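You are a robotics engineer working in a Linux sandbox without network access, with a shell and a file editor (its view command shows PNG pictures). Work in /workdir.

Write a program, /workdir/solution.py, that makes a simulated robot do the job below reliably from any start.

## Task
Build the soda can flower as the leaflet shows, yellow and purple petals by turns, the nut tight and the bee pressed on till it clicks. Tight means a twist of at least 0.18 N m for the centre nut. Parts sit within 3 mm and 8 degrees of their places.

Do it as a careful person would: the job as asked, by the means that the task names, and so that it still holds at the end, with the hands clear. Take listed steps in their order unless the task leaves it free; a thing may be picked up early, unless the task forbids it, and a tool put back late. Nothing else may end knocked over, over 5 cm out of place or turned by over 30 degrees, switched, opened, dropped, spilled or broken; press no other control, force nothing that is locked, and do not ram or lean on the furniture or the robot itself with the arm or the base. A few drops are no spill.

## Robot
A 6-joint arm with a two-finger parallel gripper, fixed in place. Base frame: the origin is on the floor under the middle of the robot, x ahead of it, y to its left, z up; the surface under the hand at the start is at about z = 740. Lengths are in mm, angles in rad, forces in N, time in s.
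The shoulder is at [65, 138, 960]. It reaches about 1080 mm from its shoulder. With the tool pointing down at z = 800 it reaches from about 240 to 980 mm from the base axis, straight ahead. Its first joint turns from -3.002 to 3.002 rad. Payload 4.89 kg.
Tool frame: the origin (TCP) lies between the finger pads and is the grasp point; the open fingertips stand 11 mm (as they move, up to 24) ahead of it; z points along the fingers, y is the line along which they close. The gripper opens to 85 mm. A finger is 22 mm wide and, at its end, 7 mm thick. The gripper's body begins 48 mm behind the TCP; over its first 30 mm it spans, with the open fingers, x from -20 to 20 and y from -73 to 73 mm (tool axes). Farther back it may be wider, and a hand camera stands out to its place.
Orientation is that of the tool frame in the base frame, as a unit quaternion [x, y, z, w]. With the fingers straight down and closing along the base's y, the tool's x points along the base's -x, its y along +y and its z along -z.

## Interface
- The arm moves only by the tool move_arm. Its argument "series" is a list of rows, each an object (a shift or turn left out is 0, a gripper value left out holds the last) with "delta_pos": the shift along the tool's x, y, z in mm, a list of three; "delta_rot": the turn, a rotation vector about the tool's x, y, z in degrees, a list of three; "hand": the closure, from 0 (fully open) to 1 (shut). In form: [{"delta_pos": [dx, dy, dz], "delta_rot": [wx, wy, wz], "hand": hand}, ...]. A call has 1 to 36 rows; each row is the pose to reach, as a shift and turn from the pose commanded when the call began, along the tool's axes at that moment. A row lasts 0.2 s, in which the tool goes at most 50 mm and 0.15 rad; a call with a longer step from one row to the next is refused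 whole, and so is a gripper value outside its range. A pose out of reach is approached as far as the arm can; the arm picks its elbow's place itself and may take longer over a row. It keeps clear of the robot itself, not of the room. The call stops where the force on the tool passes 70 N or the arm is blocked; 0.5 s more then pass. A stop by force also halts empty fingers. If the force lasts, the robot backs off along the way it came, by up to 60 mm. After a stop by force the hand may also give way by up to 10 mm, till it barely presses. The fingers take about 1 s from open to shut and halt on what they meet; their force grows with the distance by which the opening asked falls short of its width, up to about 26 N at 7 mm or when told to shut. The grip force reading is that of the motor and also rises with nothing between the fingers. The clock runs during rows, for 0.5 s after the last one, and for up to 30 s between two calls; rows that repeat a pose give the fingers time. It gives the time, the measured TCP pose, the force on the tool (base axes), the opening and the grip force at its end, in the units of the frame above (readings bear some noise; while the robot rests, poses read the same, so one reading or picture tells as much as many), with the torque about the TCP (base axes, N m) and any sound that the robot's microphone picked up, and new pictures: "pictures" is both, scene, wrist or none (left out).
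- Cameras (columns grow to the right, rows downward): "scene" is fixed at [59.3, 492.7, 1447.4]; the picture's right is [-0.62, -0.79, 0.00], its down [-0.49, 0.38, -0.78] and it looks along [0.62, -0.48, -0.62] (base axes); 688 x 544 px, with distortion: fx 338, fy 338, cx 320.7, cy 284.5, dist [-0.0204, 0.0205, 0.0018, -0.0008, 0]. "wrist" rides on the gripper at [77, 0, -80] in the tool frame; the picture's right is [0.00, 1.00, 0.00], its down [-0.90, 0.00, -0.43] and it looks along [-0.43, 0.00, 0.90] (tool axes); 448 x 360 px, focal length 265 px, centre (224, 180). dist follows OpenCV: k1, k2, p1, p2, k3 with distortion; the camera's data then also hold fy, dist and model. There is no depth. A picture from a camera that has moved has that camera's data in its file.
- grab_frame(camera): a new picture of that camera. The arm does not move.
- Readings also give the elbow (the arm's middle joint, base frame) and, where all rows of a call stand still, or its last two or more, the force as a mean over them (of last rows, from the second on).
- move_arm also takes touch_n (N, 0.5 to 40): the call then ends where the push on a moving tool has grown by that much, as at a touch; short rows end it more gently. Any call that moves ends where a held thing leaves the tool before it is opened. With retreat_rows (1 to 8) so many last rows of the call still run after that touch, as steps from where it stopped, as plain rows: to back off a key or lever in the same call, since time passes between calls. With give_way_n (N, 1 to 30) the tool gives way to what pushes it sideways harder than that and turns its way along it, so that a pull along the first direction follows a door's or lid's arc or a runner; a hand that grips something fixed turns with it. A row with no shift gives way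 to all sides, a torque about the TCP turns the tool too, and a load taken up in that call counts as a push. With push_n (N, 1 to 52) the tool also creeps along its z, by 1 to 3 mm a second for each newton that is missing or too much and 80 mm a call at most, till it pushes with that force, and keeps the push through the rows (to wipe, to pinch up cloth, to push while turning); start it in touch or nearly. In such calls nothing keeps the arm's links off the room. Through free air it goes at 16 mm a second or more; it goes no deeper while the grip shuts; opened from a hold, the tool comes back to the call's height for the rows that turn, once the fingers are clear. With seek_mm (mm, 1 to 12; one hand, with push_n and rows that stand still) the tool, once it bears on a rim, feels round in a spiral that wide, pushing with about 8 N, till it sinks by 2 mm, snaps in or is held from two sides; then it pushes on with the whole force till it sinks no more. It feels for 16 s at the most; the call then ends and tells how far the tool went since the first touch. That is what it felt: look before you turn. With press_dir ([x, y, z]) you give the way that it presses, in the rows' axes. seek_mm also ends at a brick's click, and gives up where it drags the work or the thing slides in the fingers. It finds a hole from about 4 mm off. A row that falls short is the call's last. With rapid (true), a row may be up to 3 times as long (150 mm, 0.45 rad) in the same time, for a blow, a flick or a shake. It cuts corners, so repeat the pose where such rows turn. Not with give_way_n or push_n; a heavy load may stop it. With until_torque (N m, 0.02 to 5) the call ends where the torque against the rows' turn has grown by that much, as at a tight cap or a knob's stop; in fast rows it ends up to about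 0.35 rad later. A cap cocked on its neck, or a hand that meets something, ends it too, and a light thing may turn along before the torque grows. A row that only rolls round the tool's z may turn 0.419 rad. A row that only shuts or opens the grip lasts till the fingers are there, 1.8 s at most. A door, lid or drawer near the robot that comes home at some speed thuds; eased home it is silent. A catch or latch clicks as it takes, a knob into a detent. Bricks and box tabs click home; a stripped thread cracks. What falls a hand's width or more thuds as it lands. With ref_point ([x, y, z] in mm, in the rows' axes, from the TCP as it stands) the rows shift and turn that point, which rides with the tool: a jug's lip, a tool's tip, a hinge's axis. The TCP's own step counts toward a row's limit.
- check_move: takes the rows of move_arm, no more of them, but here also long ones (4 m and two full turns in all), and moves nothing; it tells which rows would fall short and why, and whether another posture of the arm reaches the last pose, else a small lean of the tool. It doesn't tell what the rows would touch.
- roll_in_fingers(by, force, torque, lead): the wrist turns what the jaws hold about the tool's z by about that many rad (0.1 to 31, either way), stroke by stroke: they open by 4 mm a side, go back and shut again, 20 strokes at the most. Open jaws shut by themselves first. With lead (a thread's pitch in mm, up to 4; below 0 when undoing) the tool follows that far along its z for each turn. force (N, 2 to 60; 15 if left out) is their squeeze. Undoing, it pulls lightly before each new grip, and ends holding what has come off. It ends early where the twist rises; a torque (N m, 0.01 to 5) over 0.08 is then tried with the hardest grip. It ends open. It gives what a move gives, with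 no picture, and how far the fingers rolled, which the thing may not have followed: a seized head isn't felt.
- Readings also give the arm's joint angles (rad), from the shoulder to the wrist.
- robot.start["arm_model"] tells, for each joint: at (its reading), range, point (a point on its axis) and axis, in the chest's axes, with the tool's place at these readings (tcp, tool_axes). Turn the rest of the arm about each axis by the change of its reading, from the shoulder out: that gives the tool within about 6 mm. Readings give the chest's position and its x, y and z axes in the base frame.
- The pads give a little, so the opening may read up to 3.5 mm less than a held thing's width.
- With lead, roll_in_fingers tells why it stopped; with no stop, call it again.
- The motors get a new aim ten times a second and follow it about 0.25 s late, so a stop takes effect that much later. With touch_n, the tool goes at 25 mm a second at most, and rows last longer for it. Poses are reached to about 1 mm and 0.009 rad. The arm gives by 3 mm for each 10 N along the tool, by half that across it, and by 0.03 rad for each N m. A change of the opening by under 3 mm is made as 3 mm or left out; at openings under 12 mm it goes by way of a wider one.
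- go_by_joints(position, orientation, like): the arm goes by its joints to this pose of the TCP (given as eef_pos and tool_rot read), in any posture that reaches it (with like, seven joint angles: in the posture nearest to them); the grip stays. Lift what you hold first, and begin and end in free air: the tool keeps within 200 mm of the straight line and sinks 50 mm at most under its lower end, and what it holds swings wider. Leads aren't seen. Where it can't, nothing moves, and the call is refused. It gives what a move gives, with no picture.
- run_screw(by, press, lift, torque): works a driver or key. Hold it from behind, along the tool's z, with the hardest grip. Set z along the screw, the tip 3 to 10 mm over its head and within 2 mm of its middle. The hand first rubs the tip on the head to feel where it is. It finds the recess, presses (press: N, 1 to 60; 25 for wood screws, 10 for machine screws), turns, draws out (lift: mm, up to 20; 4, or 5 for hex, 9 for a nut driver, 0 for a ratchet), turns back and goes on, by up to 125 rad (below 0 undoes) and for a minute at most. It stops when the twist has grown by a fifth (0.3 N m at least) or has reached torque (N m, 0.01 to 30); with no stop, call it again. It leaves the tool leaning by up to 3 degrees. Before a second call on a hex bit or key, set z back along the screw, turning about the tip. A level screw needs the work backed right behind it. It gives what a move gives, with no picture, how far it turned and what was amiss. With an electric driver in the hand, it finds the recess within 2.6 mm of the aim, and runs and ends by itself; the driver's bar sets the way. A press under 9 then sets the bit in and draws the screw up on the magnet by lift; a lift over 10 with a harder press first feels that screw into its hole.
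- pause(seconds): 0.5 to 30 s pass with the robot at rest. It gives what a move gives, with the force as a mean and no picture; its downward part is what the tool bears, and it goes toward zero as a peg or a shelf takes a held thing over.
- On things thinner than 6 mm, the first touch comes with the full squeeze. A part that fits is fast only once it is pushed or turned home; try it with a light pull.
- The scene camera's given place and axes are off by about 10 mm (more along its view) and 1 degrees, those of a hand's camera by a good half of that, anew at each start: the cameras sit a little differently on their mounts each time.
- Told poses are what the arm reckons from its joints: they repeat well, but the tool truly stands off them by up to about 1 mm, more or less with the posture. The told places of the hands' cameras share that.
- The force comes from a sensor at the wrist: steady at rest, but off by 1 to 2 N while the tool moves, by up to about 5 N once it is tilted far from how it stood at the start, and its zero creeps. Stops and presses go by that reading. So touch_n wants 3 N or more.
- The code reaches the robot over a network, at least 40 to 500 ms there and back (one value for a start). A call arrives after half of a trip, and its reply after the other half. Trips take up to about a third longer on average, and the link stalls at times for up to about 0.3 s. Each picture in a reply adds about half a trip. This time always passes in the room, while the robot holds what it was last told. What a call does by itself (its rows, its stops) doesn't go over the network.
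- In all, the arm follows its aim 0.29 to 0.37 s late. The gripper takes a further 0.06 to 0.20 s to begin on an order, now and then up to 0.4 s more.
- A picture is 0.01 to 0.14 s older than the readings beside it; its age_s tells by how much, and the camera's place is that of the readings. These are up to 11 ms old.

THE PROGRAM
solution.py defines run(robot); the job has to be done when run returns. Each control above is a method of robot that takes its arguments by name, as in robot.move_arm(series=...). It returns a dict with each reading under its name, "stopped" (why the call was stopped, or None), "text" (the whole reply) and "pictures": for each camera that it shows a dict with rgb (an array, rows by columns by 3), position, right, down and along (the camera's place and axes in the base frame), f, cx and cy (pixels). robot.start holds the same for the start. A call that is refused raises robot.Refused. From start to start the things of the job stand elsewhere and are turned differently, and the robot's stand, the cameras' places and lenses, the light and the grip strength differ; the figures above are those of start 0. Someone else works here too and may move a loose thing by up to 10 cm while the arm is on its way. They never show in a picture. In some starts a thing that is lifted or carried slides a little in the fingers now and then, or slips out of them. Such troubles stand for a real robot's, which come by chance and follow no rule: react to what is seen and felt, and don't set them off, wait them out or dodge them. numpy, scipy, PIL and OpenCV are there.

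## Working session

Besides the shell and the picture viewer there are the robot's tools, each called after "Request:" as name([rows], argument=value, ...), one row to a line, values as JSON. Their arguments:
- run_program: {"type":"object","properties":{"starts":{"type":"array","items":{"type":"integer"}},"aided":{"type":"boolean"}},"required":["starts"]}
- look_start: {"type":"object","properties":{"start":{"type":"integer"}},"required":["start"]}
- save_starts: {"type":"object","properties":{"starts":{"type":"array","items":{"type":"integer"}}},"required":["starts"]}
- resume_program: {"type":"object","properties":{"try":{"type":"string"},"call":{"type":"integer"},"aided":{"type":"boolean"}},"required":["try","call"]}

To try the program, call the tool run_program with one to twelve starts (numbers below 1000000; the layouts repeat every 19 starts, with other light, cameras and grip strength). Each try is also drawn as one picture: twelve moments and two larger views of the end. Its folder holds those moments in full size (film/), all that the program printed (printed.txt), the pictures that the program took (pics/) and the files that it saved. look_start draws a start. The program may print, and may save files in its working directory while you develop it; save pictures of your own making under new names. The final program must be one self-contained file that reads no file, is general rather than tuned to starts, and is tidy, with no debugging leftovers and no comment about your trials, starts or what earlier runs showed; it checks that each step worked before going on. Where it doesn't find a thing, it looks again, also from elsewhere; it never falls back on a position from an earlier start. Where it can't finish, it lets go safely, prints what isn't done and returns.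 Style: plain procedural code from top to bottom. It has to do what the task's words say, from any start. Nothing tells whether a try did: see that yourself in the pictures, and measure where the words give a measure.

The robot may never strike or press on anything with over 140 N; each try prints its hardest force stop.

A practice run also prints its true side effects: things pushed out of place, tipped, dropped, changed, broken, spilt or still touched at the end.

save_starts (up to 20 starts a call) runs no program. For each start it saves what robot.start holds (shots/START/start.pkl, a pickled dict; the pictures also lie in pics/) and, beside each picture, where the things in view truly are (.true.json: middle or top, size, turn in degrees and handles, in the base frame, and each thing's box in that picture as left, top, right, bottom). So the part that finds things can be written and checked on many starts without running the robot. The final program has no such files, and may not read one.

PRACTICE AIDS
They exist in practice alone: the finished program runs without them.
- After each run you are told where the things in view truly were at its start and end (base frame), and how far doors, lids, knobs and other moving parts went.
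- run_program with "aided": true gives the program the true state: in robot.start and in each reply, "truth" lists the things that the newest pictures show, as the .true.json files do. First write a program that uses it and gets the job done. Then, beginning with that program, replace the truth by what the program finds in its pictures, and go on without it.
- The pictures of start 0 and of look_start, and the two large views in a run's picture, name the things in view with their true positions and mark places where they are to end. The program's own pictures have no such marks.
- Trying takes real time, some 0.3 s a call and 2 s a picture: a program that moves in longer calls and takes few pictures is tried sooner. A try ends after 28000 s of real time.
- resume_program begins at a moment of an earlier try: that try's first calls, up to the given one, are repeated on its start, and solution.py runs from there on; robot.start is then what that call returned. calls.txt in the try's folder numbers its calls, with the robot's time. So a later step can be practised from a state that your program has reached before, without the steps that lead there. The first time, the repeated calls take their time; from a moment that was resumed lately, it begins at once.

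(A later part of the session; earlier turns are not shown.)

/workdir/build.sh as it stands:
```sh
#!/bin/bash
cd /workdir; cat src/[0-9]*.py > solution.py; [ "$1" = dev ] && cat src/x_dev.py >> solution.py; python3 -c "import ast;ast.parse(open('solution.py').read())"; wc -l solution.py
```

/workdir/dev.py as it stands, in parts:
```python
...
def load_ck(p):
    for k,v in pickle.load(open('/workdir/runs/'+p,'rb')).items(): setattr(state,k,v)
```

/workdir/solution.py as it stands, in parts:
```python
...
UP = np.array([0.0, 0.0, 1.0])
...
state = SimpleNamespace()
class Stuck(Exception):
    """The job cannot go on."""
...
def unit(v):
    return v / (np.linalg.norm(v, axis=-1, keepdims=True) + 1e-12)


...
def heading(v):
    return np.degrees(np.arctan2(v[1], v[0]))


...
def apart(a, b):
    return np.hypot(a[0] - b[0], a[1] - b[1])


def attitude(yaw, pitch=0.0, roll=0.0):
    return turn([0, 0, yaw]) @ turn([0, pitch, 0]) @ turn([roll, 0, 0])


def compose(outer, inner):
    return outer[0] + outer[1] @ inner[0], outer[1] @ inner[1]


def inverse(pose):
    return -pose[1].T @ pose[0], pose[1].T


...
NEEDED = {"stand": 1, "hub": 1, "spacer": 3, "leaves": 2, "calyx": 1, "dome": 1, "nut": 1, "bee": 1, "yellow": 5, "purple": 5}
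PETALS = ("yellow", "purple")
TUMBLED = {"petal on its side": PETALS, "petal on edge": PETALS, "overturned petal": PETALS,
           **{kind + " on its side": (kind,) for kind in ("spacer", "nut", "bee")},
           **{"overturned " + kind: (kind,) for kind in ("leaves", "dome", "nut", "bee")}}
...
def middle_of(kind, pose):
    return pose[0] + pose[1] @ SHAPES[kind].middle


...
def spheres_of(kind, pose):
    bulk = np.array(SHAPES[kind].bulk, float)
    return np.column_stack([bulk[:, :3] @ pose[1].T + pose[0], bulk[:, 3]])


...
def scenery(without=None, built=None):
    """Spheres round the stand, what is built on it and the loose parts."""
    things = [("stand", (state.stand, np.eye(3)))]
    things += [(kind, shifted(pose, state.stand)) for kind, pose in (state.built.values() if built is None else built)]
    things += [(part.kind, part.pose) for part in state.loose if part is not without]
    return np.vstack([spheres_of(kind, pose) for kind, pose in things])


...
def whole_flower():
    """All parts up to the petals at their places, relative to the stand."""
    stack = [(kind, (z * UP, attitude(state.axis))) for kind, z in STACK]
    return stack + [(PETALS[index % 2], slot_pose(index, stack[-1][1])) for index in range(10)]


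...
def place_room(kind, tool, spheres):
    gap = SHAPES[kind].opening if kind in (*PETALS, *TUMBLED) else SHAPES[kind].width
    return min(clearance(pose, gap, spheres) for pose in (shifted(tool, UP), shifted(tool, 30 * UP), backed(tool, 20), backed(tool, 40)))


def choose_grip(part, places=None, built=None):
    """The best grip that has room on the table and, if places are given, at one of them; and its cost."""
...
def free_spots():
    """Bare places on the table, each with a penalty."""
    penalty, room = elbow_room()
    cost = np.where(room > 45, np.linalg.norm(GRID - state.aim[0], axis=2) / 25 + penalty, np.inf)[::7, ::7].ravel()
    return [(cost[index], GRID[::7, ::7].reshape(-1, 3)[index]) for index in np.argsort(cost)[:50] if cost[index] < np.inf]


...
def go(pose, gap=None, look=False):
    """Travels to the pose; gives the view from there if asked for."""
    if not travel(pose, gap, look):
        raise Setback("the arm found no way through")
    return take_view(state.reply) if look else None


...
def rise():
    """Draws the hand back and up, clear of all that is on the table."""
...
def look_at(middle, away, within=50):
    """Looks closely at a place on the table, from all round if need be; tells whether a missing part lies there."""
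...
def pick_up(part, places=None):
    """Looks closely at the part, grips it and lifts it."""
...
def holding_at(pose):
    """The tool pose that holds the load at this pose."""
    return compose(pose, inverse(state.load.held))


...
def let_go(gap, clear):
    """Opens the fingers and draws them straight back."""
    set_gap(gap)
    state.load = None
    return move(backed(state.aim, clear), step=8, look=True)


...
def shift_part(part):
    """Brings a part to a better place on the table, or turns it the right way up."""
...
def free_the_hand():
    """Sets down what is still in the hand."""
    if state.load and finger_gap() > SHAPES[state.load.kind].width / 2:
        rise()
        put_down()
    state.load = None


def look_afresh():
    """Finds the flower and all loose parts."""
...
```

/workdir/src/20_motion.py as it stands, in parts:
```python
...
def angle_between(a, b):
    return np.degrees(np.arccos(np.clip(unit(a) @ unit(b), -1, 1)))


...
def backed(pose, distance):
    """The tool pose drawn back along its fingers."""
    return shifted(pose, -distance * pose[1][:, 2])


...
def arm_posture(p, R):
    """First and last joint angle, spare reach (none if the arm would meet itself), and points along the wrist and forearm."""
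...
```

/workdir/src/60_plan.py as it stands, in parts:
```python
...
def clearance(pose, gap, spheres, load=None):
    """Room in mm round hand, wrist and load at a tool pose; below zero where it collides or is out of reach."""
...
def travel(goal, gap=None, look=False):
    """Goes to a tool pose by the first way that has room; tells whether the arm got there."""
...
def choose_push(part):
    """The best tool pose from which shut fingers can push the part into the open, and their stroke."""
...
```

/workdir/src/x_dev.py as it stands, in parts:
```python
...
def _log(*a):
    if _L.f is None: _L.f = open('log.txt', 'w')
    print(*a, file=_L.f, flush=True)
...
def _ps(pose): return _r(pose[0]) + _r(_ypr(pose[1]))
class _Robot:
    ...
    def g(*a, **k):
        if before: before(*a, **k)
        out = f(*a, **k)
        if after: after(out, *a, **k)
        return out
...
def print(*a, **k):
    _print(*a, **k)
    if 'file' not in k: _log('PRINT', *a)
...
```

```bash
cd /workdir; cat > src/x_exp17.py <<'E'

_bg, _rp = blade_grips, resting_place
_X = SimpleNamespace(variant=None, lane=False)
def blade_grips(part):
    G = _bg(part)
    if _X.variant is None: return G
    def off(R):
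        n = unit(np.array([-0.2, -0.2 * np.sign(part.pose[1][2, 1]), 1.0]))
        return R[:, 2] @ n, R[:, 0] @ n
    s, tw = _X.variant
    return [g for g in G if abs(np.degrees(np.arcsin(off(g[1][1])[0])) - s) < 4 and (abs(off(g[1][1])[1]) > 0.15) == tw]
def resting_place(part):
    if not _X.lane: return _rp(part)
    pts = state.obstacles.data; tall = pts[(pts[:, 2] > 795) & (pts[:, 2] < 805)]
    fx = tall[np.linalg.norm(tall[:, :2] - state.stand[:2], axis=1).argmin()][0] - 30
    for dy in sorted(range(-110, 111, 10), key=lambda d: abs(d - _X.dy)):
        for roll in (90, -90):
            pose = np.array([fx - 8, state.stand[1] + dy, 747.3]), attitude(180, -13.6, roll)
            tool = compose(pose, inverse(part.held))
            if tool[1][2, 2] < -0.4 and cdist(spheres_of(part.kind, pose)[:, :3], scenery()[:, :3]).min() > 17 and place_room(part.kind, tool, scenery()) > 0:
                _log('  LANE', _ps(pose)); return pose
    return _rp(part)
def _side():
    for _ in range(3):
        side = [p for p in state.loose if p.kind == 'petal on its side']
        if side: return side[0]
        part = min((p for p in state.loose if p.kind in PETALS), key=lambda p: choose_grip(p)[1] + apart(p.pose[0], state.stand) / 20)
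        pick_up(part)
        spot = free_spots()[0][1]
        go(holding_at((spot + 50 * UP, attitude(heading(spot), 0, 50))))
        let_go(25, 30)
        look_at(spot + 10 * UP, 0, 90)
    raise Stuck('no side petal')
def build():
    look_afresh()
    k = int(state.reply['time_s'] * 10)
    for j in range(2):
        part = _side(); part.kind, part.stray = 'petal on edge', True
        _X.variant = [(35, False), (-35, False), (35, True), (-35, True)][(k + j) % 4]; _log('VARIANT', _X.variant, choose_grip(part)[1])
        if not choose_grip(part)[0]: _X.variant = None
        try: shift_part(part)
        except Setback as e: print('S', e); free_the_hand(); rise(); look_at(middle_of(part.kind, part.pose), 0, 90)
    _X.variant = None
    part = _side(); part.kind, part.stray = 'petal on edge', True
    _X.lane, _X.dy = True, (0, 30, -30)[k % 3]
    shift_part(part); _X.lane = False
    rise()
    state.built = {i: e for i, e in enumerate(whole_flower())}; state.built = {('x%d' % i): e for i, e in state.built.items()}
    keep = dict(NEEDED)
    for kind, _ in state.built.values(): NEEDED[kind] += 1
    part = state.loose[-1]
    for j in range(4):
        part = state.loose[-1]
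        if part.kind not in TUMBLED or apart(part.pose[0], state.stand) > 220: print('out after', j, part.kind); break
        try: shift_part(part)
        except Setback as e: print('S', e); break
    raise Stuck('end')
E
./build.sh dev; cat src/x_exp17.py >> solution.py
```

```text
2265 solution.py
```

Request:
run_program(starts=[1,4,15,12,9,17,8,5,14,18], aided=true)

```text
start 1: the program ran to its end; ended at 293 s after 95 calls; force stops 0; side effects: none; picture: runs/078_start1/film.png
truly, at the start (base frame, mm): stem stand middle [757.0, 24.0, 837.0], turned -44.0 degrees; bamboo spacer middle [787.0, -355.0, 748.0], turned -134.0 degrees; collar with leaves middle [830.0, -212.0, 747.0], turned -102.0 degrees; bamboo spacer middle [627.0, -75.0, 748.0], turned -7.0 degrees; collar with leaves middle [843.0, -377.0, 747.0], turned 82.0 degrees; bamboo spacer middle [520.0, -80.0, 748.0], turned 44.0 degrees; five-pointed calyx middle [992.0, -243.0, 748.0], turned 144.0 degrees; slotted hub middle [682.0, -197.0, 753.0], turned 86.0 degrees; can bottom dome middle [695.0, -339.0, 748.0], turned -79.0 degrees; yellow petal middle [640.0, 404.0, 754.0], turned -154.0 degrees; yellow petal middle [512.0, 327.0, 743.0], turned -158.0 degrees; yellow petal middle [654.0, 305.0, 761.0], turned 0.0 degrees; yellow petal middle [654.0, 263.0, 761.0], turned 0.0 degrees; yellow petal middle [542.0, 172.0, 743.0], turned 158.0 degrees; purple petal middle [812.0, 340.0, 761.0], turned -4.0 degrees; purple petal middle [809.0, 298.0, 761.0], turned -4.0 degrees
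truly, at the end (base frame, mm): stem stand middle [757.0, 24.0, 837.0], turned -45.0 degrees; bamboo spacer middle [787.0, -355.0, 748.0], turned -134.0 degrees; collar with leaves middle [830.0, -212.0, 747.0], turned -102.0 degrees; bamboo spacer middle [627.0, -75.0, 748.0], turned -7.0 degrees; collar with leaves middle [843.0, -377.0, 747.0], turned 82.0 degrees; bamboo spacer middle [520.0, -80.0, 748.0], turned 44.0 degrees; five-pointed calyx middle [992.0, -243.0, 748.0], turned 144.0 degrees; slotted hub middle [682.0, -197.0, 753.0], turned 86.0 degrees; can bottom dome middle [695.0, -339.0, 748.0], turned -79.0 degrees; yellow petal middle [640.0, 404.0, 754.0], turned -154.0 degrees; yellow petal middle [512.0, 327.0, 743.0], turned -158.0 degrees; yellow petal middle [654.0, 305.0, 761.0], turned 0.0 degrees; yellow petal middle [654.0, 263.0, 761.0], turned 0.0 degrees; yellow petal middle [542.0, 172.0, 743.0], turned 158.0 degrees; purple petal middle [812.0, 340.0, 761.0], turned -4.0 degrees; purple petal middle [809.0, 298.0, 761.0], turned -4.0 degrees
S the arm found no way through
Stopped because end
Not done: spacer, leaves, spacer, leaves, spacer, calyx, hub, yellow, yellow, yellow, yellow, yellow, purple, purple, purple, purple, purple, dome, nut, bee
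calls 95 time 293.3

start 4: the program ran to its end; ended at 211 s after 75 calls; force stops 0; side effects: none; picture: runs/078_start4/film.png
truly, at the start (base frame, mm): stem stand middle [693.0, -144.0, 837.0], turned 83.0 degrees; bamboo spacer middle [532.0, -134.0, 748.0], turned -162.0 degrees; collar with leaves middle [301.0, -270.0, 747.0], turned 49.0 degrees; bamboo spacer middle [524.0, -38.0, 748.0], turned 160.0 degrees; collar with leaves middle [642.0, -391.0, 747.0], turned 92.0 degrees; bamboo spacer middle [485.0, -20.0, 748.0], turned 130.0 degrees; five-pointed calyx middle [779.0, -450.0, 748.0], turned -16.0 degrees; slotted hub middle [536.0, -324.0, 753.0], turned 83.0 degrees; can bottom dome middle [538.0, -476.0, 748.0], turned -124.0 degrees; yellow petal middle [572.0, 230.0, 761.0], turned -2.0 degrees; yellow petal middle [571.0, 188.0, 761.0], turned -2.0 degrees; yellow petal middle [569.0, 146.0, 761.0], turned -2.0 degrees; yellow petal middle [463.0, 79.0, 743.0], turned -109.0 degrees; yellow petal middle [567.0, 62.0, 761.0], turned -2.0 degrees; purple petal middle [761.0, 248.0, 743.0], turned 4.0 degrees; purple petal middle [679.0, 197.0, 761.0], turned 0.0 degrees
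truly, at the end (base frame, mm): stem stand middle [693.0, -144.0, 837.0], turned 83.0 degrees; bamboo spacer middle [532.0, -134.0, 748.0], turned -162.0 degrees; collar with leaves middle [301.0, -270.0, 747.0], turned 49.0 degrees; bamboo spacer middle [524.0, -38.0, 748.0], turned 160.0 degrees; collar with leaves middle [642.0, -391.0, 747.0], turned 92.0 degrees; bamboo spacer middle [485.0, -20.0, 748.0], turned 130.0 degrees; five-pointed calyx middle [779.0, -450.0, 748.0], turned -16.0 degrees; slotted hub middle [536.0, -324.0, 753.0], turned 83.0 degrees; can bottom dome middle [538.0, -476.0, 748.0], turned -124.0 degrees; yellow petal middle [572.0, 230.0, 761.0], turned -2.0 degrees; yellow petal middle [571.0, 188.0, 761.0], turned -2.0 degrees; yellow petal middle [569.0, 146.0, 761.0], turned -2.0 degrees; yellow petal middle [463.0, 79.0, 743.0], turned -109.0 degrees; yellow petal middle [567.0, 62.0, 761.0], turned -2.0 degrees; purple petal middle [761.0, 248.0, 743.0], turned 4.0 degrees; purple petal middle [679.0, 197.0, 761.0], turned 0.0 degrees
out after 0 petal on its side
Stopped because end
Not done: spacer, leaves, spacer, leaves, spacer, calyx, hub, yellow, yellow, yellow, yellow, yellow, purple, purple, purple, purple, purple, dome, nut, bee
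calls 75 time 211.2

start 15: the program ran to its end; ended at 240 s after 75 calls; force stops 0; side effects: none; picture: runs/078_start15/film.png
truly, at the start (base frame, mm): stem stand middle [769.0, -92.0, 837.0], turned 162.0 degrees; bamboo spacer middle [563.0, -534.0, 748.0], turned -121.0 degrees; collar with leaves middle [604.0, -272.0, 747.0], turned -85.0 degrees; bamboo spacer middle [654.0, -349.0, 748.0], turned 44.0 degrees; collar with leaves middle [813.0, -238.0, 747.0], turned 178.0 degrees; bamboo spacer middle [571.0, -64.0, 748.0], turned 6.0 degrees; five-pointed calyx middle [795.0, -489.0, 748.0], turned -149.0 degrees; slotted hub middle [742.0, -333.0, 753.0], turned -97.0 degrees; can bottom dome middle [410.0, -308.0, 748.0], turned 30.0 degrees; yellow petal middle [446.0, 119.0, 743.0], turned 18.0 degrees; yellow petal middle [654.0, 197.0, 761.0], turned 0.0 degrees; yellow petal middle [654.0, 155.0, 761.0], turned 0.0 degrees; yellow petal middle [654.0, 113.0, 761.0], turned 0.0 degrees; yellow petal middle [654.0, 71.0, 761.0], turned 0.0 degrees; purple petal middle [799.0, 224.0, 761.0], turned -13.0 degrees; purple petal middle [790.0, 183.0, 761.0], turned -13.0 degrees
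truly, at the end (base frame, mm): stem stand middle [768.0, -92.0, 837.0], turned 162.0 degrees; collar with leaves middle [604.0, -272.0, 747.0], turned -85.0 degrees; bamboo spacer middle [654.0, -349.0, 748.0], turned 44.0 degrees; collar with leaves middle [813.0, -238.0, 747.0], turned 178.0 degrees; bamboo spacer middle [571.0, -64.0, 748.0], turned 6.0 degrees; five-pointed calyx middle [795.0, -489.0, 748.0], turned -149.0 degrees; slotted hub middle [742.0, -333.0, 753.0], turned -97.0 degrees; can bottom dome middle [410.0, -308.0, 748.0], turned 30.0 degrees; yellow petal middle [446.0, 119.0, 743.0], turned 18.0 degrees; yellow petal middle [654.0, 197.0, 761.0], turned 0.0 degrees; yellow petal middle [654.0, 155.0, 761.0], turned 0.0 degrees; yellow petal middle [654.0, 113.0, 761.0], turned 0.0 degrees; yellow petal middle [654.0, 71.0, 761.0], turned 0.0 degrees; purple petal middle [799.0, 224.0, 761.0], turned -13.0 degrees; purple petal middle [790.0, 184.0, 761.0], turned -13.0 degrees; purple petal middle [780.0, 143.0, 761.0], turned -13.0 degrees
S the arm found no way through
Stopped because end
Not done: spacer, leaves, spacer, leaves, spacer, calyx, hub, yellow, yellow, yellow, yellow, yellow, purple, purple, purple, purple, purple, dome, nut, bee
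calls 75 time 239.6

start 12: the program ran to its end; ended at 244 s after 88 calls; force stops 0; side effects: none; picture: runs/078_start12/film.png
truly, at the start (base frame, mm): stem stand middle [725.0, 13.0, 837.0], turned 23.0 degrees; bamboo spacer middle [645.0, -253.0, 748.0], turned -40.0 degrees; collar with leaves middle [776.0, -326.0, 747.0], turned 88.0 degrees; bamboo spacer middle [821.0, -152.0, 748.0], turned 17.0 degrees; collar with leaves middle [964.0, -188.0, 747.0], turned 65.0 degrees; bamboo spacer middle [554.0, -182.0, 748.0], turned -169.0 degrees; five-pointed calyx middle [473.0, -121.0, 748.0], turned -79.0 degrees; slotted hub middle [667.0, -162.0, 753.0], turned -175.0 degrees; can bottom dome middle [890.0, -345.0, 748.0], turned 157.0 degrees; yellow petal middle [647.0, 408.0, 761.0], turned -9.0 degrees; yellow petal middle [640.0, 367.0, 761.0], turned -9.0 degrees; yellow petal middle [633.0, 325.0, 761.0], turned -9.0 degrees; yellow petal middle [627.0, 284.0, 761.0], turned -9.0 degrees; yellow petal middle [507.0, 116.0, 743.0], turned 114.0 degrees; purple petal middle [795.0, 378.0, 761.0], turned 1.0 degrees; purple petal middle [796.0, 336.0, 761.0], turned 1.0 degrees
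truly, at the end (base frame, mm): stem stand middle [725.0, 13.0, 837.0], turned 23.0 degrees; bamboo spacer middle [645.0, -253.0, 748.0], turned -40.0 degrees; collar with leaves middle [776.0, -326.0, 747.0], turned 88.0 degrees; bamboo spacer middle [821.0, -152.0, 748.0], turned 17.0 degrees; collar with leaves middle [964.0, -188.0, 747.0], turned 65.0 degrees; bamboo spacer middle [554.0, -182.0, 748.0], turned -169.0 degrees; five-pointed calyx middle [473.0, -121.0, 748.0], turned -79.0 degrees; slotted hub middle [667.0, -162.0, 753.0], turned -175.0 degrees; can bottom dome middle [890.0, -345.0, 748.0], turned 157.0 degrees; yellow petal middle [647.0, 408.0, 761.0], turned -9.0 degrees; yellow petal middle [640.0, 367.0, 761.0], turned -9.0 degrees; yellow petal middle [633.0, 325.0, 761.0], turned -9.0 degrees; yellow petal middle [627.0, 284.0, 761.0], turned -9.0 degrees; yellow petal middle [507.0, 116.0, 743.0], turned 114.0 degrees; purple petal middle [795.0, 378.0, 761.0], turned 1.0 degrees; purple petal middle [796.0, 336.0, 761.0], turned 1.0 degrees
out after 1 petal on its side
Stopped because end
Not done: spacer, leaves, spacer, leaves, spacer, calyx, hub, yellow, yellow, yellow, yellow, yellow, purple, purple, purple, purple, purple, dome, nut, bee
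calls 88 time 243.8

start 9: the program ran to its end; ended at 294 s after 88 calls; force stops 0; side effects: none; picture: runs/078_start9/film.png
truly, at the start (base frame, mm): stem stand middle [591.0, -205.0, 837.0], turned -31.0 degrees; bamboo spacer middle [431.0, -93.0, 748.0], turned 140.0 degrees; collar with leaves middle [635.0, -538.0, 747.0], turned 92.0 degrees; bamboo spacer middle [683.0, -450.0, 748.0], turned 3.0 degrees; collar with leaves middle [867.0, -348.0, 747.0], turned -86.0 degrees; bamboo spacer middle [734.0, -286.0, 748.0], turned -168.0 degrees; five-pointed calyx middle [830.0, -490.0, 748.0], turned 101.0 degrees; slotted hub middle [594.0, -372.0, 753.0], turned -92.0 degrees; can bottom dome middle [545.0, -526.0, 748.0], turned 78.0 degrees; yellow petal middle [537.0, 210.0, 754.0], turned -94.0 degrees; yellow petal middle [367.0, 153.0, 743.0], turned 84.0 degrees; yellow petal middle [554.0, 105.0, 761.0], turned 0.0 degrees; yellow petal middle [417.0, 41.0, 743.0], turned -47.0 degrees; yellow petal middle [554.0, 21.0, 761.0], turned 0.0 degrees; purple petal middle [672.0, 202.0, 761.0], turned -3.0 degrees; purple petal middle [670.0, 160.0, 761.0], turned -3.0 degrees
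truly, at the end (base frame, mm): stem stand middle [591.0, -205.0, 837.0], turned -31.0 degrees; bamboo spacer middle [431.0, -93.0, 748.0], turned 140.0 degrees; collar with leaves middle [635.0, -538.0, 747.0], turned 92.0 degrees; bamboo spacer middle [683.0, -450.0, 748.0], turned 3.0 degrees; collar with leaves middle [867.0, -348.0, 747.0], turned -86.0 degrees; bamboo spacer middle [734.0, -286.0, 748.0], turned -168.0 degrees; five-pointed calyx middle [830.0, -490.0, 748.0], turned 101.0 degrees; slotted hub middle [594.0, -372.0, 753.0], turned -92.0 degrees; can bottom dome middle [545.0, -526.0, 748.0], turned 78.0 degrees; yellow petal middle [537.0, 210.0, 754.0], turned -94.0 degrees; yellow petal middle [367.0, 153.0, 743.0], turned 84.0 degrees; yellow petal middle [554.0, 105.0, 761.0], turned 0.0 degrees; yellow petal middle [417.0, 41.0, 743.0], turned -47.0 degrees; yellow petal middle [378.0, -483.0, 754.0], turned -151.0 degrees; purple petal middle [672.0, 202.0, 761.0], turned -3.0 degrees; purple petal middle [670.0, 160.0, 761.0], turned -3.0 degrees
S the fingers met something at the petal on edge
out after 1 petal on its side
Stopped because end
Not done: spacer, leaves, spacer, leaves, spacer, calyx, hub, yellow, yellow, yellow, yellow, yellow, purple, purple, purple, purple, purple, dome, nut, bee
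calls 88 time 293.4

start 17: the program ran to its end; ended at 253 s after 92 calls; force stops 0; side effects: none; picture: runs/078_start17/film.png
truly, at the start (base frame, mm): stem stand middle [761.0, -118.0, 837.0], turned -96.0 degrees; bamboo spacer middle [564.0, -151.0, 748.0], turned 55.0 degrees; collar with leaves middle [847.0, -355.0, 747.0], turned -93.0 degrees; bamboo spacer middle [866.0, -252.0, 748.0], turned -101.0 degrees; collar with leaves middle [950.0, -380.0, 747.0], turned 13.0 degrees; bamboo spacer middle [562.0, -376.0, 748.0], turned 145.0 degrees; five-pointed calyx middle [558.0, -285.0, 748.0], turned 177.0 degrees; slotted hub middle [738.0, -313.0, 753.0], turned 77.0 degrees; can bottom dome middle [655.0, -484.0, 748.0], turned -72.0 degrees; yellow petal middle [704.0, 239.0, 761.0], turned 0.0 degrees; yellow petal middle [704.0, 197.0, 761.0], turned 0.0 degrees; yellow petal middle [475.0, 35.0, 743.0], turned 146.0 degrees; yellow petal middle [604.0, 57.0, 743.0], turned -174.0 degrees; yellow petal middle [720.0, 44.0, 752.0], turned 145.0 degrees; purple petal middle [839.0, 240.0, 761.0], turned -3.0 degrees; purple petal middle [837.0, 199.0, 761.0], turned -3.0 degrees
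truly, at the end (base frame, mm): stem stand middle [761.0, -118.0, 837.0], turned -96.0 degrees; bamboo spacer middle [564.0, -151.0, 748.0], turned 55.0 degrees; collar with leaves middle [847.0, -355.0, 747.0], turned -93.0 degrees; bamboo spacer middle [866.0, -252.0, 748.0], turned -101.0 degrees; collar with leaves middle [950.0, -380.0, 747.0], turned 13.0 degrees; bamboo spacer middle [562.0, -376.0, 748.0], turned 145.0 degrees; five-pointed calyx middle [558.0, -285.0, 748.0], turned 177.0 degrees; slotted hub middle [738.0, -313.0, 753.0], turned 77.0 degrees; can bottom dome middle [655.0, -484.0, 748.0], turned -72.0 degrees; yellow petal middle [704.0, 239.0, 761.0], turned 0.0 degrees; yellow petal middle [704.0, 197.0, 761.0], turned 0.0 degrees; yellow petal middle [475.0, 35.0, 743.0], turned 146.0 degrees; yellow petal middle [604.0, 57.0, 743.0], turned -174.0 degrees; yellow petal middle [551.0, 238.0, 754.0], turned -25.0 degrees; purple petal middle [839.0, 240.0, 761.0], turned -3.0 degrees; purple petal middle [837.0, 199.0, 761.0], turned -3.0 degrees
S the arm found no way through
Stopped because end
Not done: spacer, leaves, spacer, leaves, spacer, calyx, hub, yellow, yellow, yellow, yellow, yellow, purple, purple, purple, purple, purple, dome, nut, bee
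calls 92 time 252.5

start 8: the program ran to its end; ended at 291 s after 92 calls; force stops 0; side effects: none; picture: runs/078_start8/film.png
truly, at the start (base frame, mm): stem stand middle [657.0, -150.0, 837.0], turned 91.0 degrees; bamboo spacer middle [450.0, -165.0, 748.0], turned 148.0 degrees; collar with leaves middle [792.0, -527.0, 747.0], turned -162.0 degrees; bamboo spacer middle [500.0, -326.0, 748.0], turned -83.0 degrees; collar with leaves middle [839.0, -411.0, 747.0], turned 0.0 degrees; bamboo spacer middle [377.0, -300.0, 748.0], turned 44.0 degrees; five-pointed calyx middle [563.0, -500.0, 748.0], turned -82.0 degrees; slotted hub middle [597.0, -332.0, 753.0], turned -100.0 degrees; can bottom dome middle [408.0, -79.0, 748.0], turned 156.0 degrees; yellow petal middle [376.0, 196.0, 743.0], turned 142.0 degrees; yellow petal middle [554.0, 197.0, 761.0], turned 0.0 degrees; yellow petal middle [457.0, 203.0, 743.0], turned 91.0 degrees; yellow petal middle [554.0, 113.0, 761.0], turned 0.0 degrees; yellow petal middle [447.0, 35.0, 743.0], turned -62.0 degrees; purple petal middle [663.0, 230.0, 761.0], turned 0.0 degrees; purple petal middle [663.0, 188.0, 761.0], turned 0.0 degrees
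truly, at the end (base frame, mm): stem stand middle [657.0, -150.0, 837.0], turned 91.0 degrees; bamboo spacer middle [450.0, -165.0, 748.0], turned 148.0 degrees; collar with leaves middle [792.0, -527.0, 747.0], turned -162.0 degrees; bamboo spacer middle [500.0, -326.0, 748.0], turned -83.0 degrees; collar with leaves middle [839.0, -411.0, 747.0], turned 0.0 degrees; bamboo spacer middle [377.0, -300.0, 748.0], turned 44.0 degrees; five-pointed calyx middle [563.0, -500.0, 748.0], turned -82.0 degrees; slotted hub middle [597.0, -332.0, 753.0], turned -100.0 degrees; can bottom dome middle [408.0, -79.0, 748.0], turned 156.0 degrees; yellow petal middle [376.0, 196.0, 743.0], turned 142.0 degrees; yellow petal middle [554.0, 197.0, 761.0], turned 0.0 degrees; yellow petal middle [457.0, 203.0, 743.0], turned 91.0 degrees; yellow petal middle [554.0, 113.0, 761.0], turned 0.0 degrees; yellow petal middle [447.0, 35.0, 743.0], turned -62.0 degrees; purple petal middle [663.0, 230.0, 761.0], turned 0.0 degrees; purple petal middle [663.0, 188.0, 761.0], turned 0.0 degrees
S the arm found no way through
Stopped because end
Not done: spacer, leaves, spacer, leaves, spacer, calyx, hub, yellow, yellow, yellow, yellow, yellow, purple, purple, purple, purple, purple, dome, nut, bee
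calls 92 time 290.9

start 5: the program ran to its end; ended at 238 s after 88 calls; force stops 0; side effects: none; picture: runs/078_start5/film.png
truly, at the start (base frame, mm): stem stand middle [746.0, -55.0, 837.0], turned 93.0 degrees; bamboo spacer middle [538.0, -312.0, 748.0], turned 129.0 degrees; collar with leaves middle [432.0, -147.0, 747.0], turned 39.0 degrees; bamboo spacer middle [725.0, -388.0, 748.0], turned -31.0 degrees; collar with leaves middle [784.0, -336.0, 747.0], turned -172.0 degrees; bamboo spacer middle [946.0, -363.0, 748.0], turned 66.0 degrees; five-pointed calyx middle [680.0, -479.0, 748.0], turned 170.0 degrees; slotted hub middle [732.0, -215.0, 753.0], turned -35.0 degrees; can bottom dome middle [569.0, -375.0, 748.0], turned 107.0 degrees; yellow petal middle [483.0, 320.0, 743.0], turned 180.0 degrees; yellow petal middle [388.0, 174.0, 743.0], turned -125.0 degrees; yellow petal middle [604.0, 205.0, 761.0], turned 0.0 degrees; yellow petal middle [604.0, 163.0, 761.0], turned 0.0 degrees; yellow petal middle [538.0, 9.0, 743.0], turned -34.0 degrees; purple petal middle [640.0, 345.0, 736.0], turned 65.0 degrees; purple petal middle [781.0, 276.0, 761.0], turned 0.0 degrees
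truly, at the end (base frame, mm): stem stand middle [746.0, -55.0, 837.0], turned 93.0 degrees; bamboo spacer middle [538.0, -312.0, 748.0], turned 129.0 degrees; collar with leaves middle [432.0, -147.0, 747.0], turned 39.0 degrees; bamboo spacer middle [725.0, -388.0, 748.0], turned -31.0 degrees; collar with leaves middle [784.0, -336.0, 747.0], turned -172.0 degrees; bamboo spacer middle [946.0, -363.0, 748.0], turned 66.0 degrees; five-pointed calyx middle [680.0, -479.0, 748.0], turned 170.0 degrees; slotted hub middle [732.0, -215.0, 753.0], turned -35.0 degrees; can bottom dome middle [569.0, -375.0, 748.0], turned 107.0 degrees; yellow petal middle [483.0, 320.0, 743.0], turned 180.0 degrees; yellow petal middle [604.0, 205.0, 761.0], turned 0.0 degrees; yellow petal middle [604.0, 163.0, 761.0], turned 0.0 degrees; yellow petal middle [538.0, 9.0, 743.0], turned -34.0 degrees; purple petal middle [640.0, 345.0, 736.0], turned 65.0 degrees; purple petal middle [781.0, 276.0, 761.0], turned 0.0 degrees; purple petal middle [780.0, 234.0, 761.0], turned 0.0 degrees
out after 1 petal on its side
Stopped because end
Not done: spacer, leaves, spacer, leaves, spacer, calyx, hub, yellow, yellow, yellow, yellow, yellow, purple, purple, purple, purple, purple, dome, nut, bee
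calls 88 time 238.3

start 14: the program ran to its end; ended at 264 s after 78 calls; force stops 0; side effects: none; picture: runs/078_start14/film.png
truly, at the start (base frame, mm): stem stand middle [645.0, -33.0, 837.0], turned -100.0 degrees; bamboo spacer middle [531.0, -20.0, 748.0], turned 2.0 degrees; collar with leaves middle [739.0, -202.0, 747.0], turned -101.0 degrees; bamboo spacer middle [519.0, 76.0, 748.0], turned 90.0 degrees; collar with leaves middle [945.0, -281.0, 747.0], turned 129.0 degrees; bamboo spacer middle [667.0, -135.0, 748.0], turned 79.0 degrees; five-pointed calyx middle [714.0, -358.0, 748.0], turned 128.0 degrees; slotted hub middle [618.0, -219.0, 753.0], turned -177.0 degrees; can bottom dome middle [586.0, -387.0, 748.0], turned -149.0 degrees; yellow petal middle [588.0, 363.0, 754.0], turned -49.0 degrees; yellow petal middle [604.0, 297.0, 761.0], turned 0.0 degrees; yellow petal middle [423.0, 145.0, 743.0], turned 174.0 degrees; yellow petal middle [543.0, 185.0, 752.0], turned -28.0 degrees; yellow petal middle [634.0, 93.0, 743.0], turned -107.0 degrees; purple petal middle [729.0, 339.0, 761.0], turned 0.0 degrees; purple petal middle [729.0, 297.0, 761.0], turned 0.0 degrees
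truly, at the end (base frame, mm): stem stand middle [645.0, -33.0, 837.0], turned -100.0 degrees; bamboo spacer middle [531.0, -20.0, 748.0], turned 2.0 degrees; collar with leaves middle [739.0, -202.0, 747.0], turned -101.0 degrees; bamboo spacer middle [519.0, 76.0, 748.0], turned 90.0 degrees; collar with leaves middle [945.0, -281.0, 747.0], turned 129.0 degrees; bamboo spacer middle [667.0, -135.0, 748.0], turned 79.0 degrees; five-pointed calyx middle [714.0, -358.0, 748.0], turned 128.0 degrees; slotted hub middle [618.0, -219.0, 753.0], turned -177.0 degrees; can bottom dome middle [586.0, -387.0, 748.0], turned -149.0 degrees; yellow petal middle [504.0, -312.0, 754.0], turned 64.0 degrees; yellow petal middle [594.0, 291.0, 761.0], turned 4.0 degrees; yellow petal middle [423.0, 145.0, 743.0], turned 174.0 degrees; yellow petal middle [542.0, 182.0, 752.0], turned -30.0 degrees; yellow petal middle [634.0, 93.0, 743.0], turned -107.0 degrees; purple petal middle [729.0, 339.0, 761.0], turned 0.0 degrees; purple petal middle [729.0, 297.0, 761.0], turned 0.0 degrees
out after 1 petal on its side
Stopped because end
Not done: spacer, leaves, spacer, leaves, spacer, calyx, hub, yellow, yellow, yellow, yellow, yellow, purple, purple, purple, purple, purple, dome, nut, bee
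calls 78 time 263.9

start 18: the program ran to its end; ended at 209 s after 65 calls; force stops 0; side effects: none; picture: runs/078_start18/film.png
truly, at the start (base frame, mm): stem stand middle [717.0, -10.0, 837.0], turned -90.0 degrees; bamboo spacer middle [737.0, -353.0, 748.0], turned -72.0 degrees; collar with leaves middle [727.0, -466.0, 747.0], turned 33.0 degrees; bamboo spacer middle [634.0, 103.0, 748.0], turned -46.0 degrees; collar with leaves middle [844.0, -161.0, 747.0], turned 74.0 degrees; bamboo spacer middle [786.0, -289.0, 748.0], turned -62.0 degrees; five-pointed calyx middle [952.0, -188.0, 748.0], turned 100.0 degrees; slotted hub middle [619.0, -331.0, 753.0], turned -105.0 degrees; can bottom dome middle [456.0, -61.0, 748.0], turned -125.0 degrees; yellow petal middle [593.0, 348.0, 752.0], turned -27.0 degrees; yellow petal middle [657.0, 292.0, 761.0], turned 3.0 degrees; yellow petal middle [659.0, 250.0, 761.0], turned 3.0 degrees; yellow petal middle [661.0, 208.0, 761.0], turned 3.0 degrees; yellow petal middle [558.0, 219.0, 743.0], turned 63.0 degrees; purple petal middle [783.0, 372.0, 754.0], turned 137.0 degrees; purple petal middle [799.0, 313.0, 761.0], turned 5.0 degrees
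truly, at the end (base frame, mm): stem stand middle [717.0, -10.0, 837.0], turned -90.0 degrees; bamboo spacer middle [737.0, -353.0, 748.0], turned -72.0 degrees; collar with leaves middle [727.0, -466.0, 747.0], turned 33.0 degrees; bamboo spacer middle [634.0, 103.0, 748.0], turned -46.0 degrees; bamboo spacer middle [786.0, -289.0, 748.0], turned -62.0 degrees; slotted hub middle [619.0, -331.0, 753.0], turned -105.0 degrees; can bottom dome middle [456.0, -61.0, 748.0], turned -125.0 degrees; yellow petal middle [593.0, 348.0, 752.0], turned -27.0 degrees; yellow petal middle [657.0, 292.0, 761.0], turned 3.0 degrees; yellow petal middle [659.0, 250.0, 761.0], turned 3.0 degrees; yellow petal middle [661.0, 208.0, 761.0], turned 3.0 degrees; yellow petal middle [558.0, 219.0, 743.0], turned 63.0 degrees; purple petal middle [445.0, 264.0, 754.0], turned -60.0 degrees; purple petal middle [799.0, 313.0, 761.0], turned 5.0 degrees; purple petal middle [802.0, 271.0, 761.0], turned 5.0 degrees; purple petal middle [806.0, 229.0, 761.0], turned 5.0 degrees
out after 0 petal on its side
Stopped because end
Not done: spacer, leaves, spacer, leaves, spacer, calyx, hub, yellow, yellow, yellow, yellow, yellow, purple, purple, purple, purple, purple, dome, nut, bee
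calls 65 time 208.4
```

```bash
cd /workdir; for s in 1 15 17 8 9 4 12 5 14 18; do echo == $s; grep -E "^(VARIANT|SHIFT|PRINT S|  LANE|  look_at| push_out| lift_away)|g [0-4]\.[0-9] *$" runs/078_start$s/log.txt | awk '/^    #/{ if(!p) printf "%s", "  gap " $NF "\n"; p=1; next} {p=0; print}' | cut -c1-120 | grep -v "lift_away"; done
```

```text
== 1
  look_at (474.0 -188.0 750.0) petal on its side(493.9 -152.9 746.6)(-42.8 -13.5 -90.0)0.75
VARIANT (-35, False) 17.981949885672037
SHIFT petal on edge (493.9 -152.9 746.6)(-42.8 -13.5 -90.0) #35
  gap 0.7
  look_at (521.2 -247.5 750.0) petal on its side(533.9 -252.4 746.9)(67.1 -13.5 -90.8)0.77
VARIANT (35, True) 25.76506853853706
SHIFT petal on edge (533.9 -252.4 746.9)(67.1 -13.5 -90.8) #47
  gap 1.2
  look_at (514.9 -248.3 750.0) petal on its side(514.4 -249.7 746.7)(75.8 -14.2 -90.7)0.79
SHIFT petal on edge (514.4 -249.7 746.7)(75.8 -14.2 -90.7) #59
  gap 1.2
  LANE (886.0 54.3 747.3)(180.0 -13.6 -90.0)
  gap 1.2
  look_at (886.0 54.3 750.0) petal on its side(884.1 54.8 746.1)(-178.7 -13.9 -90.1)0.41
SHIFT petal on its side (884.1 54.8 746.1)(-178.7 -13.9 -90.1) #73
 push_out
  gap 0.0
  look_at (884.1 18.4 750.0) petal on its side(888.2 28.0 746.1)(171.9 -13.5 -90.5)0.42
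SHIFT petal on its side (888.2 28.0 746.1)(171.9 -13.5 -90.5) #79
  gap 1.2
PRINT S the arm found no way through
PRINT Stopped because end
  gap 1.2
  look_at (508.7 -246.8 750.0) petal on its side(516.0 -257.4 747.3)(31.0 -14.7 -90.6)0.82
== 15
  look_at (474.0 -146.0 750.0) petal on its side(476.1 -105.8 746.1)(174.1 -14.4 -90.8)0.73
VARIANT (35, True) 25.230364515168382
SHIFT petal on edge (476.1 -105.8 746.1)(174.1 -14.4 -90.8) #35
  gap 1.2
  look_at (437.2 -163.5 750.0) petal on its side(411.7 -166.0 746.9)(68.4 -13.5 -90.0)0.88
VARIANT (-35, True) inf
SHIFT petal on edge (411.7 -166.0 746.9)(68.4 -13.5 -90.0) #47
  gap 1.2
  look_at (437.2 -163.5 750.0) petal on its side(437.5 -164.0 746.7)(80.0 -13.1 -89.9)0.82
SHIFT petal on edge (437.5 -164.0 746.7)(80.0 -13.1 -89.9) #59
  gap 1.2
  LANE (874.0 -122.4 747.3)(180.0 -13.6 -90.0)
  gap 1.2
  look_at (874.0 -122.4 750.0) petal on its side(862.9 -121.5 747.0)(-175.1 -14.2 -90.8)0.37
SHIFT petal on its side (862.9 -121.5 747.0)(-175.1 -14.2 -90.8) #73
 push_out
PRINT S the arm found no way through
PRINT Stopped because end
== 17
  look_at (516.0 190.0 750.0) overturned petal(522.4 251.7 757.3)(-24.4 0.5 -179.8)0.76
  look_at (474.0 -104.0 750.0) petal on its side(472.4 -166.3 747.1)(26.7 -14.3 89.5)0.67
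VARIANT (-35, True) 26.1126202799192
SHIFT petal on edge (472.4 -166.3 747.1)(26.7 -14.3 89.5) #51
  gap 0.7
  look_at (533.8 -477.8 750.0) petal on its side(544.4 -505.1 747.1)(-148.1 -14.0 90.4)0.82
VARIANT (35, False) 18.754427469727208
SHIFT petal on edge (544.4 -505.1 747.1)(-148.1 -14.0 90.4) #64
  gap 0.7
  look_at (533.8 -519.8 750.0) petal on its side(531.5 -505.2 747.5)(-145.9 -13.7 90.2)0.90
SHIFT petal on edge (531.5 -505.2 747.5)(-145.9 -13.7 90.2) #76
  gap 1.2
  LANE (886.0 -117.9 747.3)(180.0 -13.6 90.0)
  gap 1.2
  look_at (886.0 -117.9 750.0) petal on its side(874.8 -118.1 746.9)(167.6 -14.6 90.4)0.59
SHIFT petal on its side (874.8 -118.1 746.9)(167.6 -14.6 90.4) #90
 push_out
PRINT S the arm found no way through
PRINT Stopped because end
== 8
  look_at (390.0 -440.0 750.0) overturned petal(444.3 -429.7 757.4)(-104.6 0.6 -179.7)0.86
  look_at (390.0 -608.0 750.0) petal on its side(414.3 -593.2 746.4)(-83.3 -14.8 -91.1)0.81
VARIANT (35, False) 17.589027694418377
SHIFT petal on edge (414.3 -593.2 746.4)(-83.3 -14.8 -91.1) #49
  gap 0.7
  look_at (382.7 -624.8 750.0) petal on its side(368.5 -619.0 746.8)(48.3 -14.2 -90.9)0.81
VARIANT (-35, False) 18.276736813815226
SHIFT petal on edge (368.5 -619.0 746.8)(48.3 -14.2 -90.9) #61
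  gap 0.7
  look_at (382.7 -624.8 750.0) petal on its side(389.1 -635.7 746.4)(27.1 -14.0 -91.0)0.68
SHIFT petal on edge (389.1 -635.7 746.4)(27.1 -14.0 -91.0) #73
  gap 1.3
  LANE (742.0 -210.1 747.3)(180.0 -13.6 -90.0)
  gap 1.3
  look_at (742.0 -210.1 750.0) petal on edge(743.4 -211.8 746.6)(179.5 -13.6 -90.3)0.67
SHIFT petal on edge (743.4 -211.8 746.6)(179.5 -13.6 -90.3) #90
PRINT S the arm found no way through
PRINT Stopped because end
== 9
  look_at (538.6 240.1 747.0) petal on its side(536.5 239.8 747.1)(-94.9 -14.2 -88.7)0.43
VARIANT (35, False) 18.94078068363472
SHIFT petal on edge (536.5 239.8 747.1)(-94.9 -14.2 -88.7) #25
PRINT S the fingers met something at the petal on edge
  look_at (536.5 239.8 747.1) False
  look_at (390.0 -482.0 750.0) petal on its side(446.9 -465.6 746.6)(-135.2 -14.1 90.0)0.81
VARIANT (-35, False) 18.735727919931406
SHIFT petal on edge (446.9 -465.6 746.6)(-135.2 -14.1 90.0) #47
  gap 0.8
  look_at (407.8 -477.8 750.0) petal on its side(415.6 -486.7 747.0)(-132.9 -14.1 90.7)0.87
SHIFT petal on edge (415.6 -486.7 747.0)(-132.9 -14.1 90.7) #59
  gap 1.3
  LANE (730.0 -245.2 747.3)(180.0 -13.6 90.0)
  gap 1.3
  look_at (730.0 -245.2 750.0) petal on its side(730.4 -245.5 746.3)(-179.6 -14.1 90.1)0.82
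SHIFT petal on its side (730.4 -245.5 746.3)(-179.6 -14.1 90.1) #73
  gap 1.3
  look_at (407.8 -477.8 750.0) petal on its side(405.3 -470.2 746.9)(-150.6 -14.4 90.2)0.98
PRINT Stopped because end
== 4
  look_at (390.0 -398.0 750.0) petal on its side(441.6 -360.7 745.8)(-31.9 -12.1 91.6)0.49
VARIANT (-35, True) 25.594598296045852
SHIFT petal on edge (441.6 -360.7 745.8)(-31.9 -12.1 91.6) #35
  gap 1.3
  look_at (407.8 -435.8 750.0) petal on its side(417.5 -461.3 746.5)(-161.5 -14.2 91.1)0.81
VARIANT (35, False) 18.68608302642758
SHIFT petal on edge (417.5 -461.3 746.5)(-161.5 -14.2 91.1) #47
  gap 1.3
  look_at (407.8 -477.8 750.0) petal on its side(403.1 -465.0 746.9)(-138.5 -13.7 90.6)0.97
SHIFT petal on edge (403.1 -465.0 746.9)(-138.5 -13.7 90.6) #59
  gap 1.3
  look_at (407.8 -477.8 750.0) petal on its side(407.6 -477.8 746.8)(-140.0 -13.8 90.8)0.95
PRINT Stopped because end
== 12
  look_at (474.0 316.0 750.0) petal on its side(519.1 273.0 746.8)(121.0 -13.5 90.4)0.78
VARIANT (35, False) 18.982218704932603
SHIFT petal on edge (519.1 273.0 746.8)(121.0 -13.5 90.4) #36
  gap 1.1
  look_at (472.9 334.3 750.0) petal on its side(459.2 333.0 746.5)(-55.5 -13.4 90.0)0.92
VARIANT (-35, False) 18.874809249053605
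SHIFT petal on edge (459.2 333.0 746.5)(-55.5 -13.4 90.0) #48
  gap 0.9
  look_at (430.9 334.3 750.0) petal on its side(441.8 340.0 746.3)(-55.6 -13.7 90.2)0.76
SHIFT petal on edge (441.8 340.0 746.3)(-55.6 -13.7 90.2) #60
  gap 1.1
  LANE (880.0 43.2 747.3)(180.0 -13.6 90.0)
  gap 1.1
  look_at (880.0 43.2 750.0) petal on its side(880.1 44.2 746.8)(-179.1 -12.9 89.9)0.40
SHIFT petal on its side (880.1 44.2 746.8)(-179.1 -12.9 89.9) #74
  gap 1.1
  look_at (472.9 334.3 750.0) petal on its side(479.4 338.7 746.6)(-55.9 -13.1 90.6)0.92
PRINT Stopped because end
== 5
  look_at (390.0 -314.0 750.0) petal on its side(355.9 -352.7 745.9)(12.2 -14.4 90.7)0.67
VARIANT (35, True) 25.78604413852846
SHIFT petal on edge (355.9 -352.7 745.9)(12.2 -14.4 90.7) #36
  gap 1.2
  look_at (407.8 -351.8 750.0) petal on its side(408.4 -351.0 747.1)(-162.1 -14.2 91.1)0.79
VARIANT (-35, True) 25.957123907434738
SHIFT petal on edge (408.4 -351.0 747.1)(-162.1 -14.2 91.1) #48
  gap 0.8
  look_at (407.8 -351.8 750.0) petal on its side(415.2 -380.1 746.6)(-143.8 -13.1 90.9)0.84
SHIFT petal on edge (415.2 -380.1 746.6)(-143.8 -13.1 90.9) #60
  gap 1.2
  LANE (826.0 5.0 747.3)(180.0 -13.6 90.0)
  gap 1.2
  look_at (826.0 5.0 750.0) petal on its side(827.5 3.8 746.4)(-179.9 -14.0 90.8)0.72
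SHIFT petal on its side (827.5 3.8 746.4)(-179.9 -14.0 90.8) #74
  gap 1.2
  look_at (407.8 -309.8 750.0) petal on its side(413.0 -313.8 746.7)(-135.5 -13.7 90.9)0.90
PRINT Stopped because end
== 14
  look_at (567.7 385.8 747.1) petal on its side(566.4 384.6 747.0)(-49.7 -13.9 -90.2)0.72
VARIANT (-35, False) 18.90832934931496
SHIFT petal on edge (566.4 384.6 747.0)(-49.7 -13.9 -90.2) #25
  gap 0.7
  look_at (437.2 256.5 750.0) petal on its side(449.9 253.2 746.4)(65.0 -13.7 -90.5)0.86
VARIANT (35, True) 25.912673815690685
SHIFT petal on edge (449.9 253.2 746.4)(65.0 -13.7 -90.5) #37
  gap 1.4
  look_at (447.3 263.9 750.0) petal on its side(427.4 247.9 746.4)(107.4 -13.8 -90.1)0.91
SHIFT petal on edge (427.4 247.9 746.4)(107.4 -13.8 -90.1) #49
  gap 1.4
  LANE (832.0 -2.6 747.3)(180.0 -13.6 -90.0)
  gap 1.4
  look_at (832.0 -2.6 750.0) petal on its side(832.2 -1.7 746.9)(179.4 -13.5 -90.1)0.43
SHIFT petal on its side (832.2 -1.7 746.9)(179.4 -13.5 -90.1) #63
  gap 1.4
  look_at (472.9 -332.3 750.0) petal on its side(492.2 -340.6 746.2)(64.1 -14.2 -89.9)0.87
PRINT Stopped because end
== 18
  look_at (803.9 350.6 747.4) petal on its side(803.4 349.4 747.0)(136.6 -13.5 91.0)0.84
VARIANT (35, False) 18.698868405695535
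SHIFT petal on edge (803.4 349.4 747.0)(136.6 -13.5 91.0) #25
  gap 1.2
  look_at (430.9 292.3 750.0) petal on its side(416.9 289.6 746.6)(-62.1 -13.8 92.9)0.78
VARIANT (-35, False) 23.919326532269316
SHIFT petal on edge (416.9 289.6 746.6)(-62.1 -13.8 92.9) #37
  gap 0.8
  look_at (430.9 292.3 750.0) petal on its side(427.6 299.3 746.6)(-31.5 -13.2 91.2)0.85
SHIFT petal on edge (427.6 299.3 746.6)(-31.5 -13.2 91.2) #49
  gap 1.2
  look_at (430.9 292.3 750.0) petal on its side(431.1 291.9 746.9)(-59.7 -14.1 90.9)0.83
PRINT Stopped because end
```

```bash
cd /workdir; cat > t209.py <<'E'
from dev import *
import time
def fake_run(poses,**k): state.poses=poses; return True
globals()['run_poses']=fake_run
import dev; dev.run_poses=fake_run
def d(tool): return tool[0].round(),round(angle_between(-UP,tool[1][:,2])),round(heading(-tool[1][:,2])),np.round(arm_posture(*tool)[:3])
for ck in ('078_start15/ck073.pkl','078_start17/ck090.pkl','078_start8/ck090.pkl'):
    load_ck(ck); state.reply={'finger_gap':85}; part=state.loose[-1]; part.kind='petal on edge'
    g,c=choose_grip(part)
    if g: tool=compose(part.pose,g); goal=backed(tool,40); gap=21
    else: tool,stroke=choose_push(part); goal=backed(tool,70); gap=0
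    print(ck,'pinch' if g else 'push',d(tool),'start',d(state.aim),'stand',state.stand.round())
    print(' back',[round(clearance(backed(tool,b),gap,scenery(part))) for b in range(0,260,20)],[round(arm_posture(*backed(tool,b))[2]) for b in range(0,260,40)])
    print(' travel',travel(goal,gap))
    state.reply={'finger_gap':gap}; print(' same gap',travel(goal,gap))
E
python3 t209.py
```

```text
078_start15/ck073.pkl push (array([ 793., -180.,  768.]), 42, -75, array([ -33., -146.,   60.])) start (array([ 862., -126., 1060.]), 0, -80, array([-18., -38.,  32.])) stand [769. -92. 740.]
 back [14, 17, 24, 37, 52, 62, -1000, -1000, -1000, -1000, -1000, -1000, -1000] [60, 40, 19, -4, -28, -53, -80]
 travel False
 same gap True
078_start17/ck090.pkl push (array([ 878., -155.,  769.]), 28, -75, array([-26., -45.,  27.])) start (array([ 876., -126., 1060.]), 0, -160, array([-18., -58.,  19.])) stand [ 761. -118.  740.]
 back [1, 8, 2, 0, -1000, -1000, -1000, -1000, -1000, -1000, -1000, -1000, -1000] [27, 13, -2, -20, -38, -59, -80]
 travel False
 same gap True
078_start8/ck090.pkl pinch (array([ 705., -234.,  783.]), 43, -44, array([-34., -43.,  55.])) start (array([ 733., -217., 1060.]), 0, -70, array([-29., 111., 126.])) stand [ 656. -150.  740.]
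 back [11, 16, 13, 17, -1000, -1000, -1000, -1000, -1000, -1000, -1000, -1000, -1000] [55, 26, -4, -34, -66, -98, -131]
 travel False
 same gap False
```

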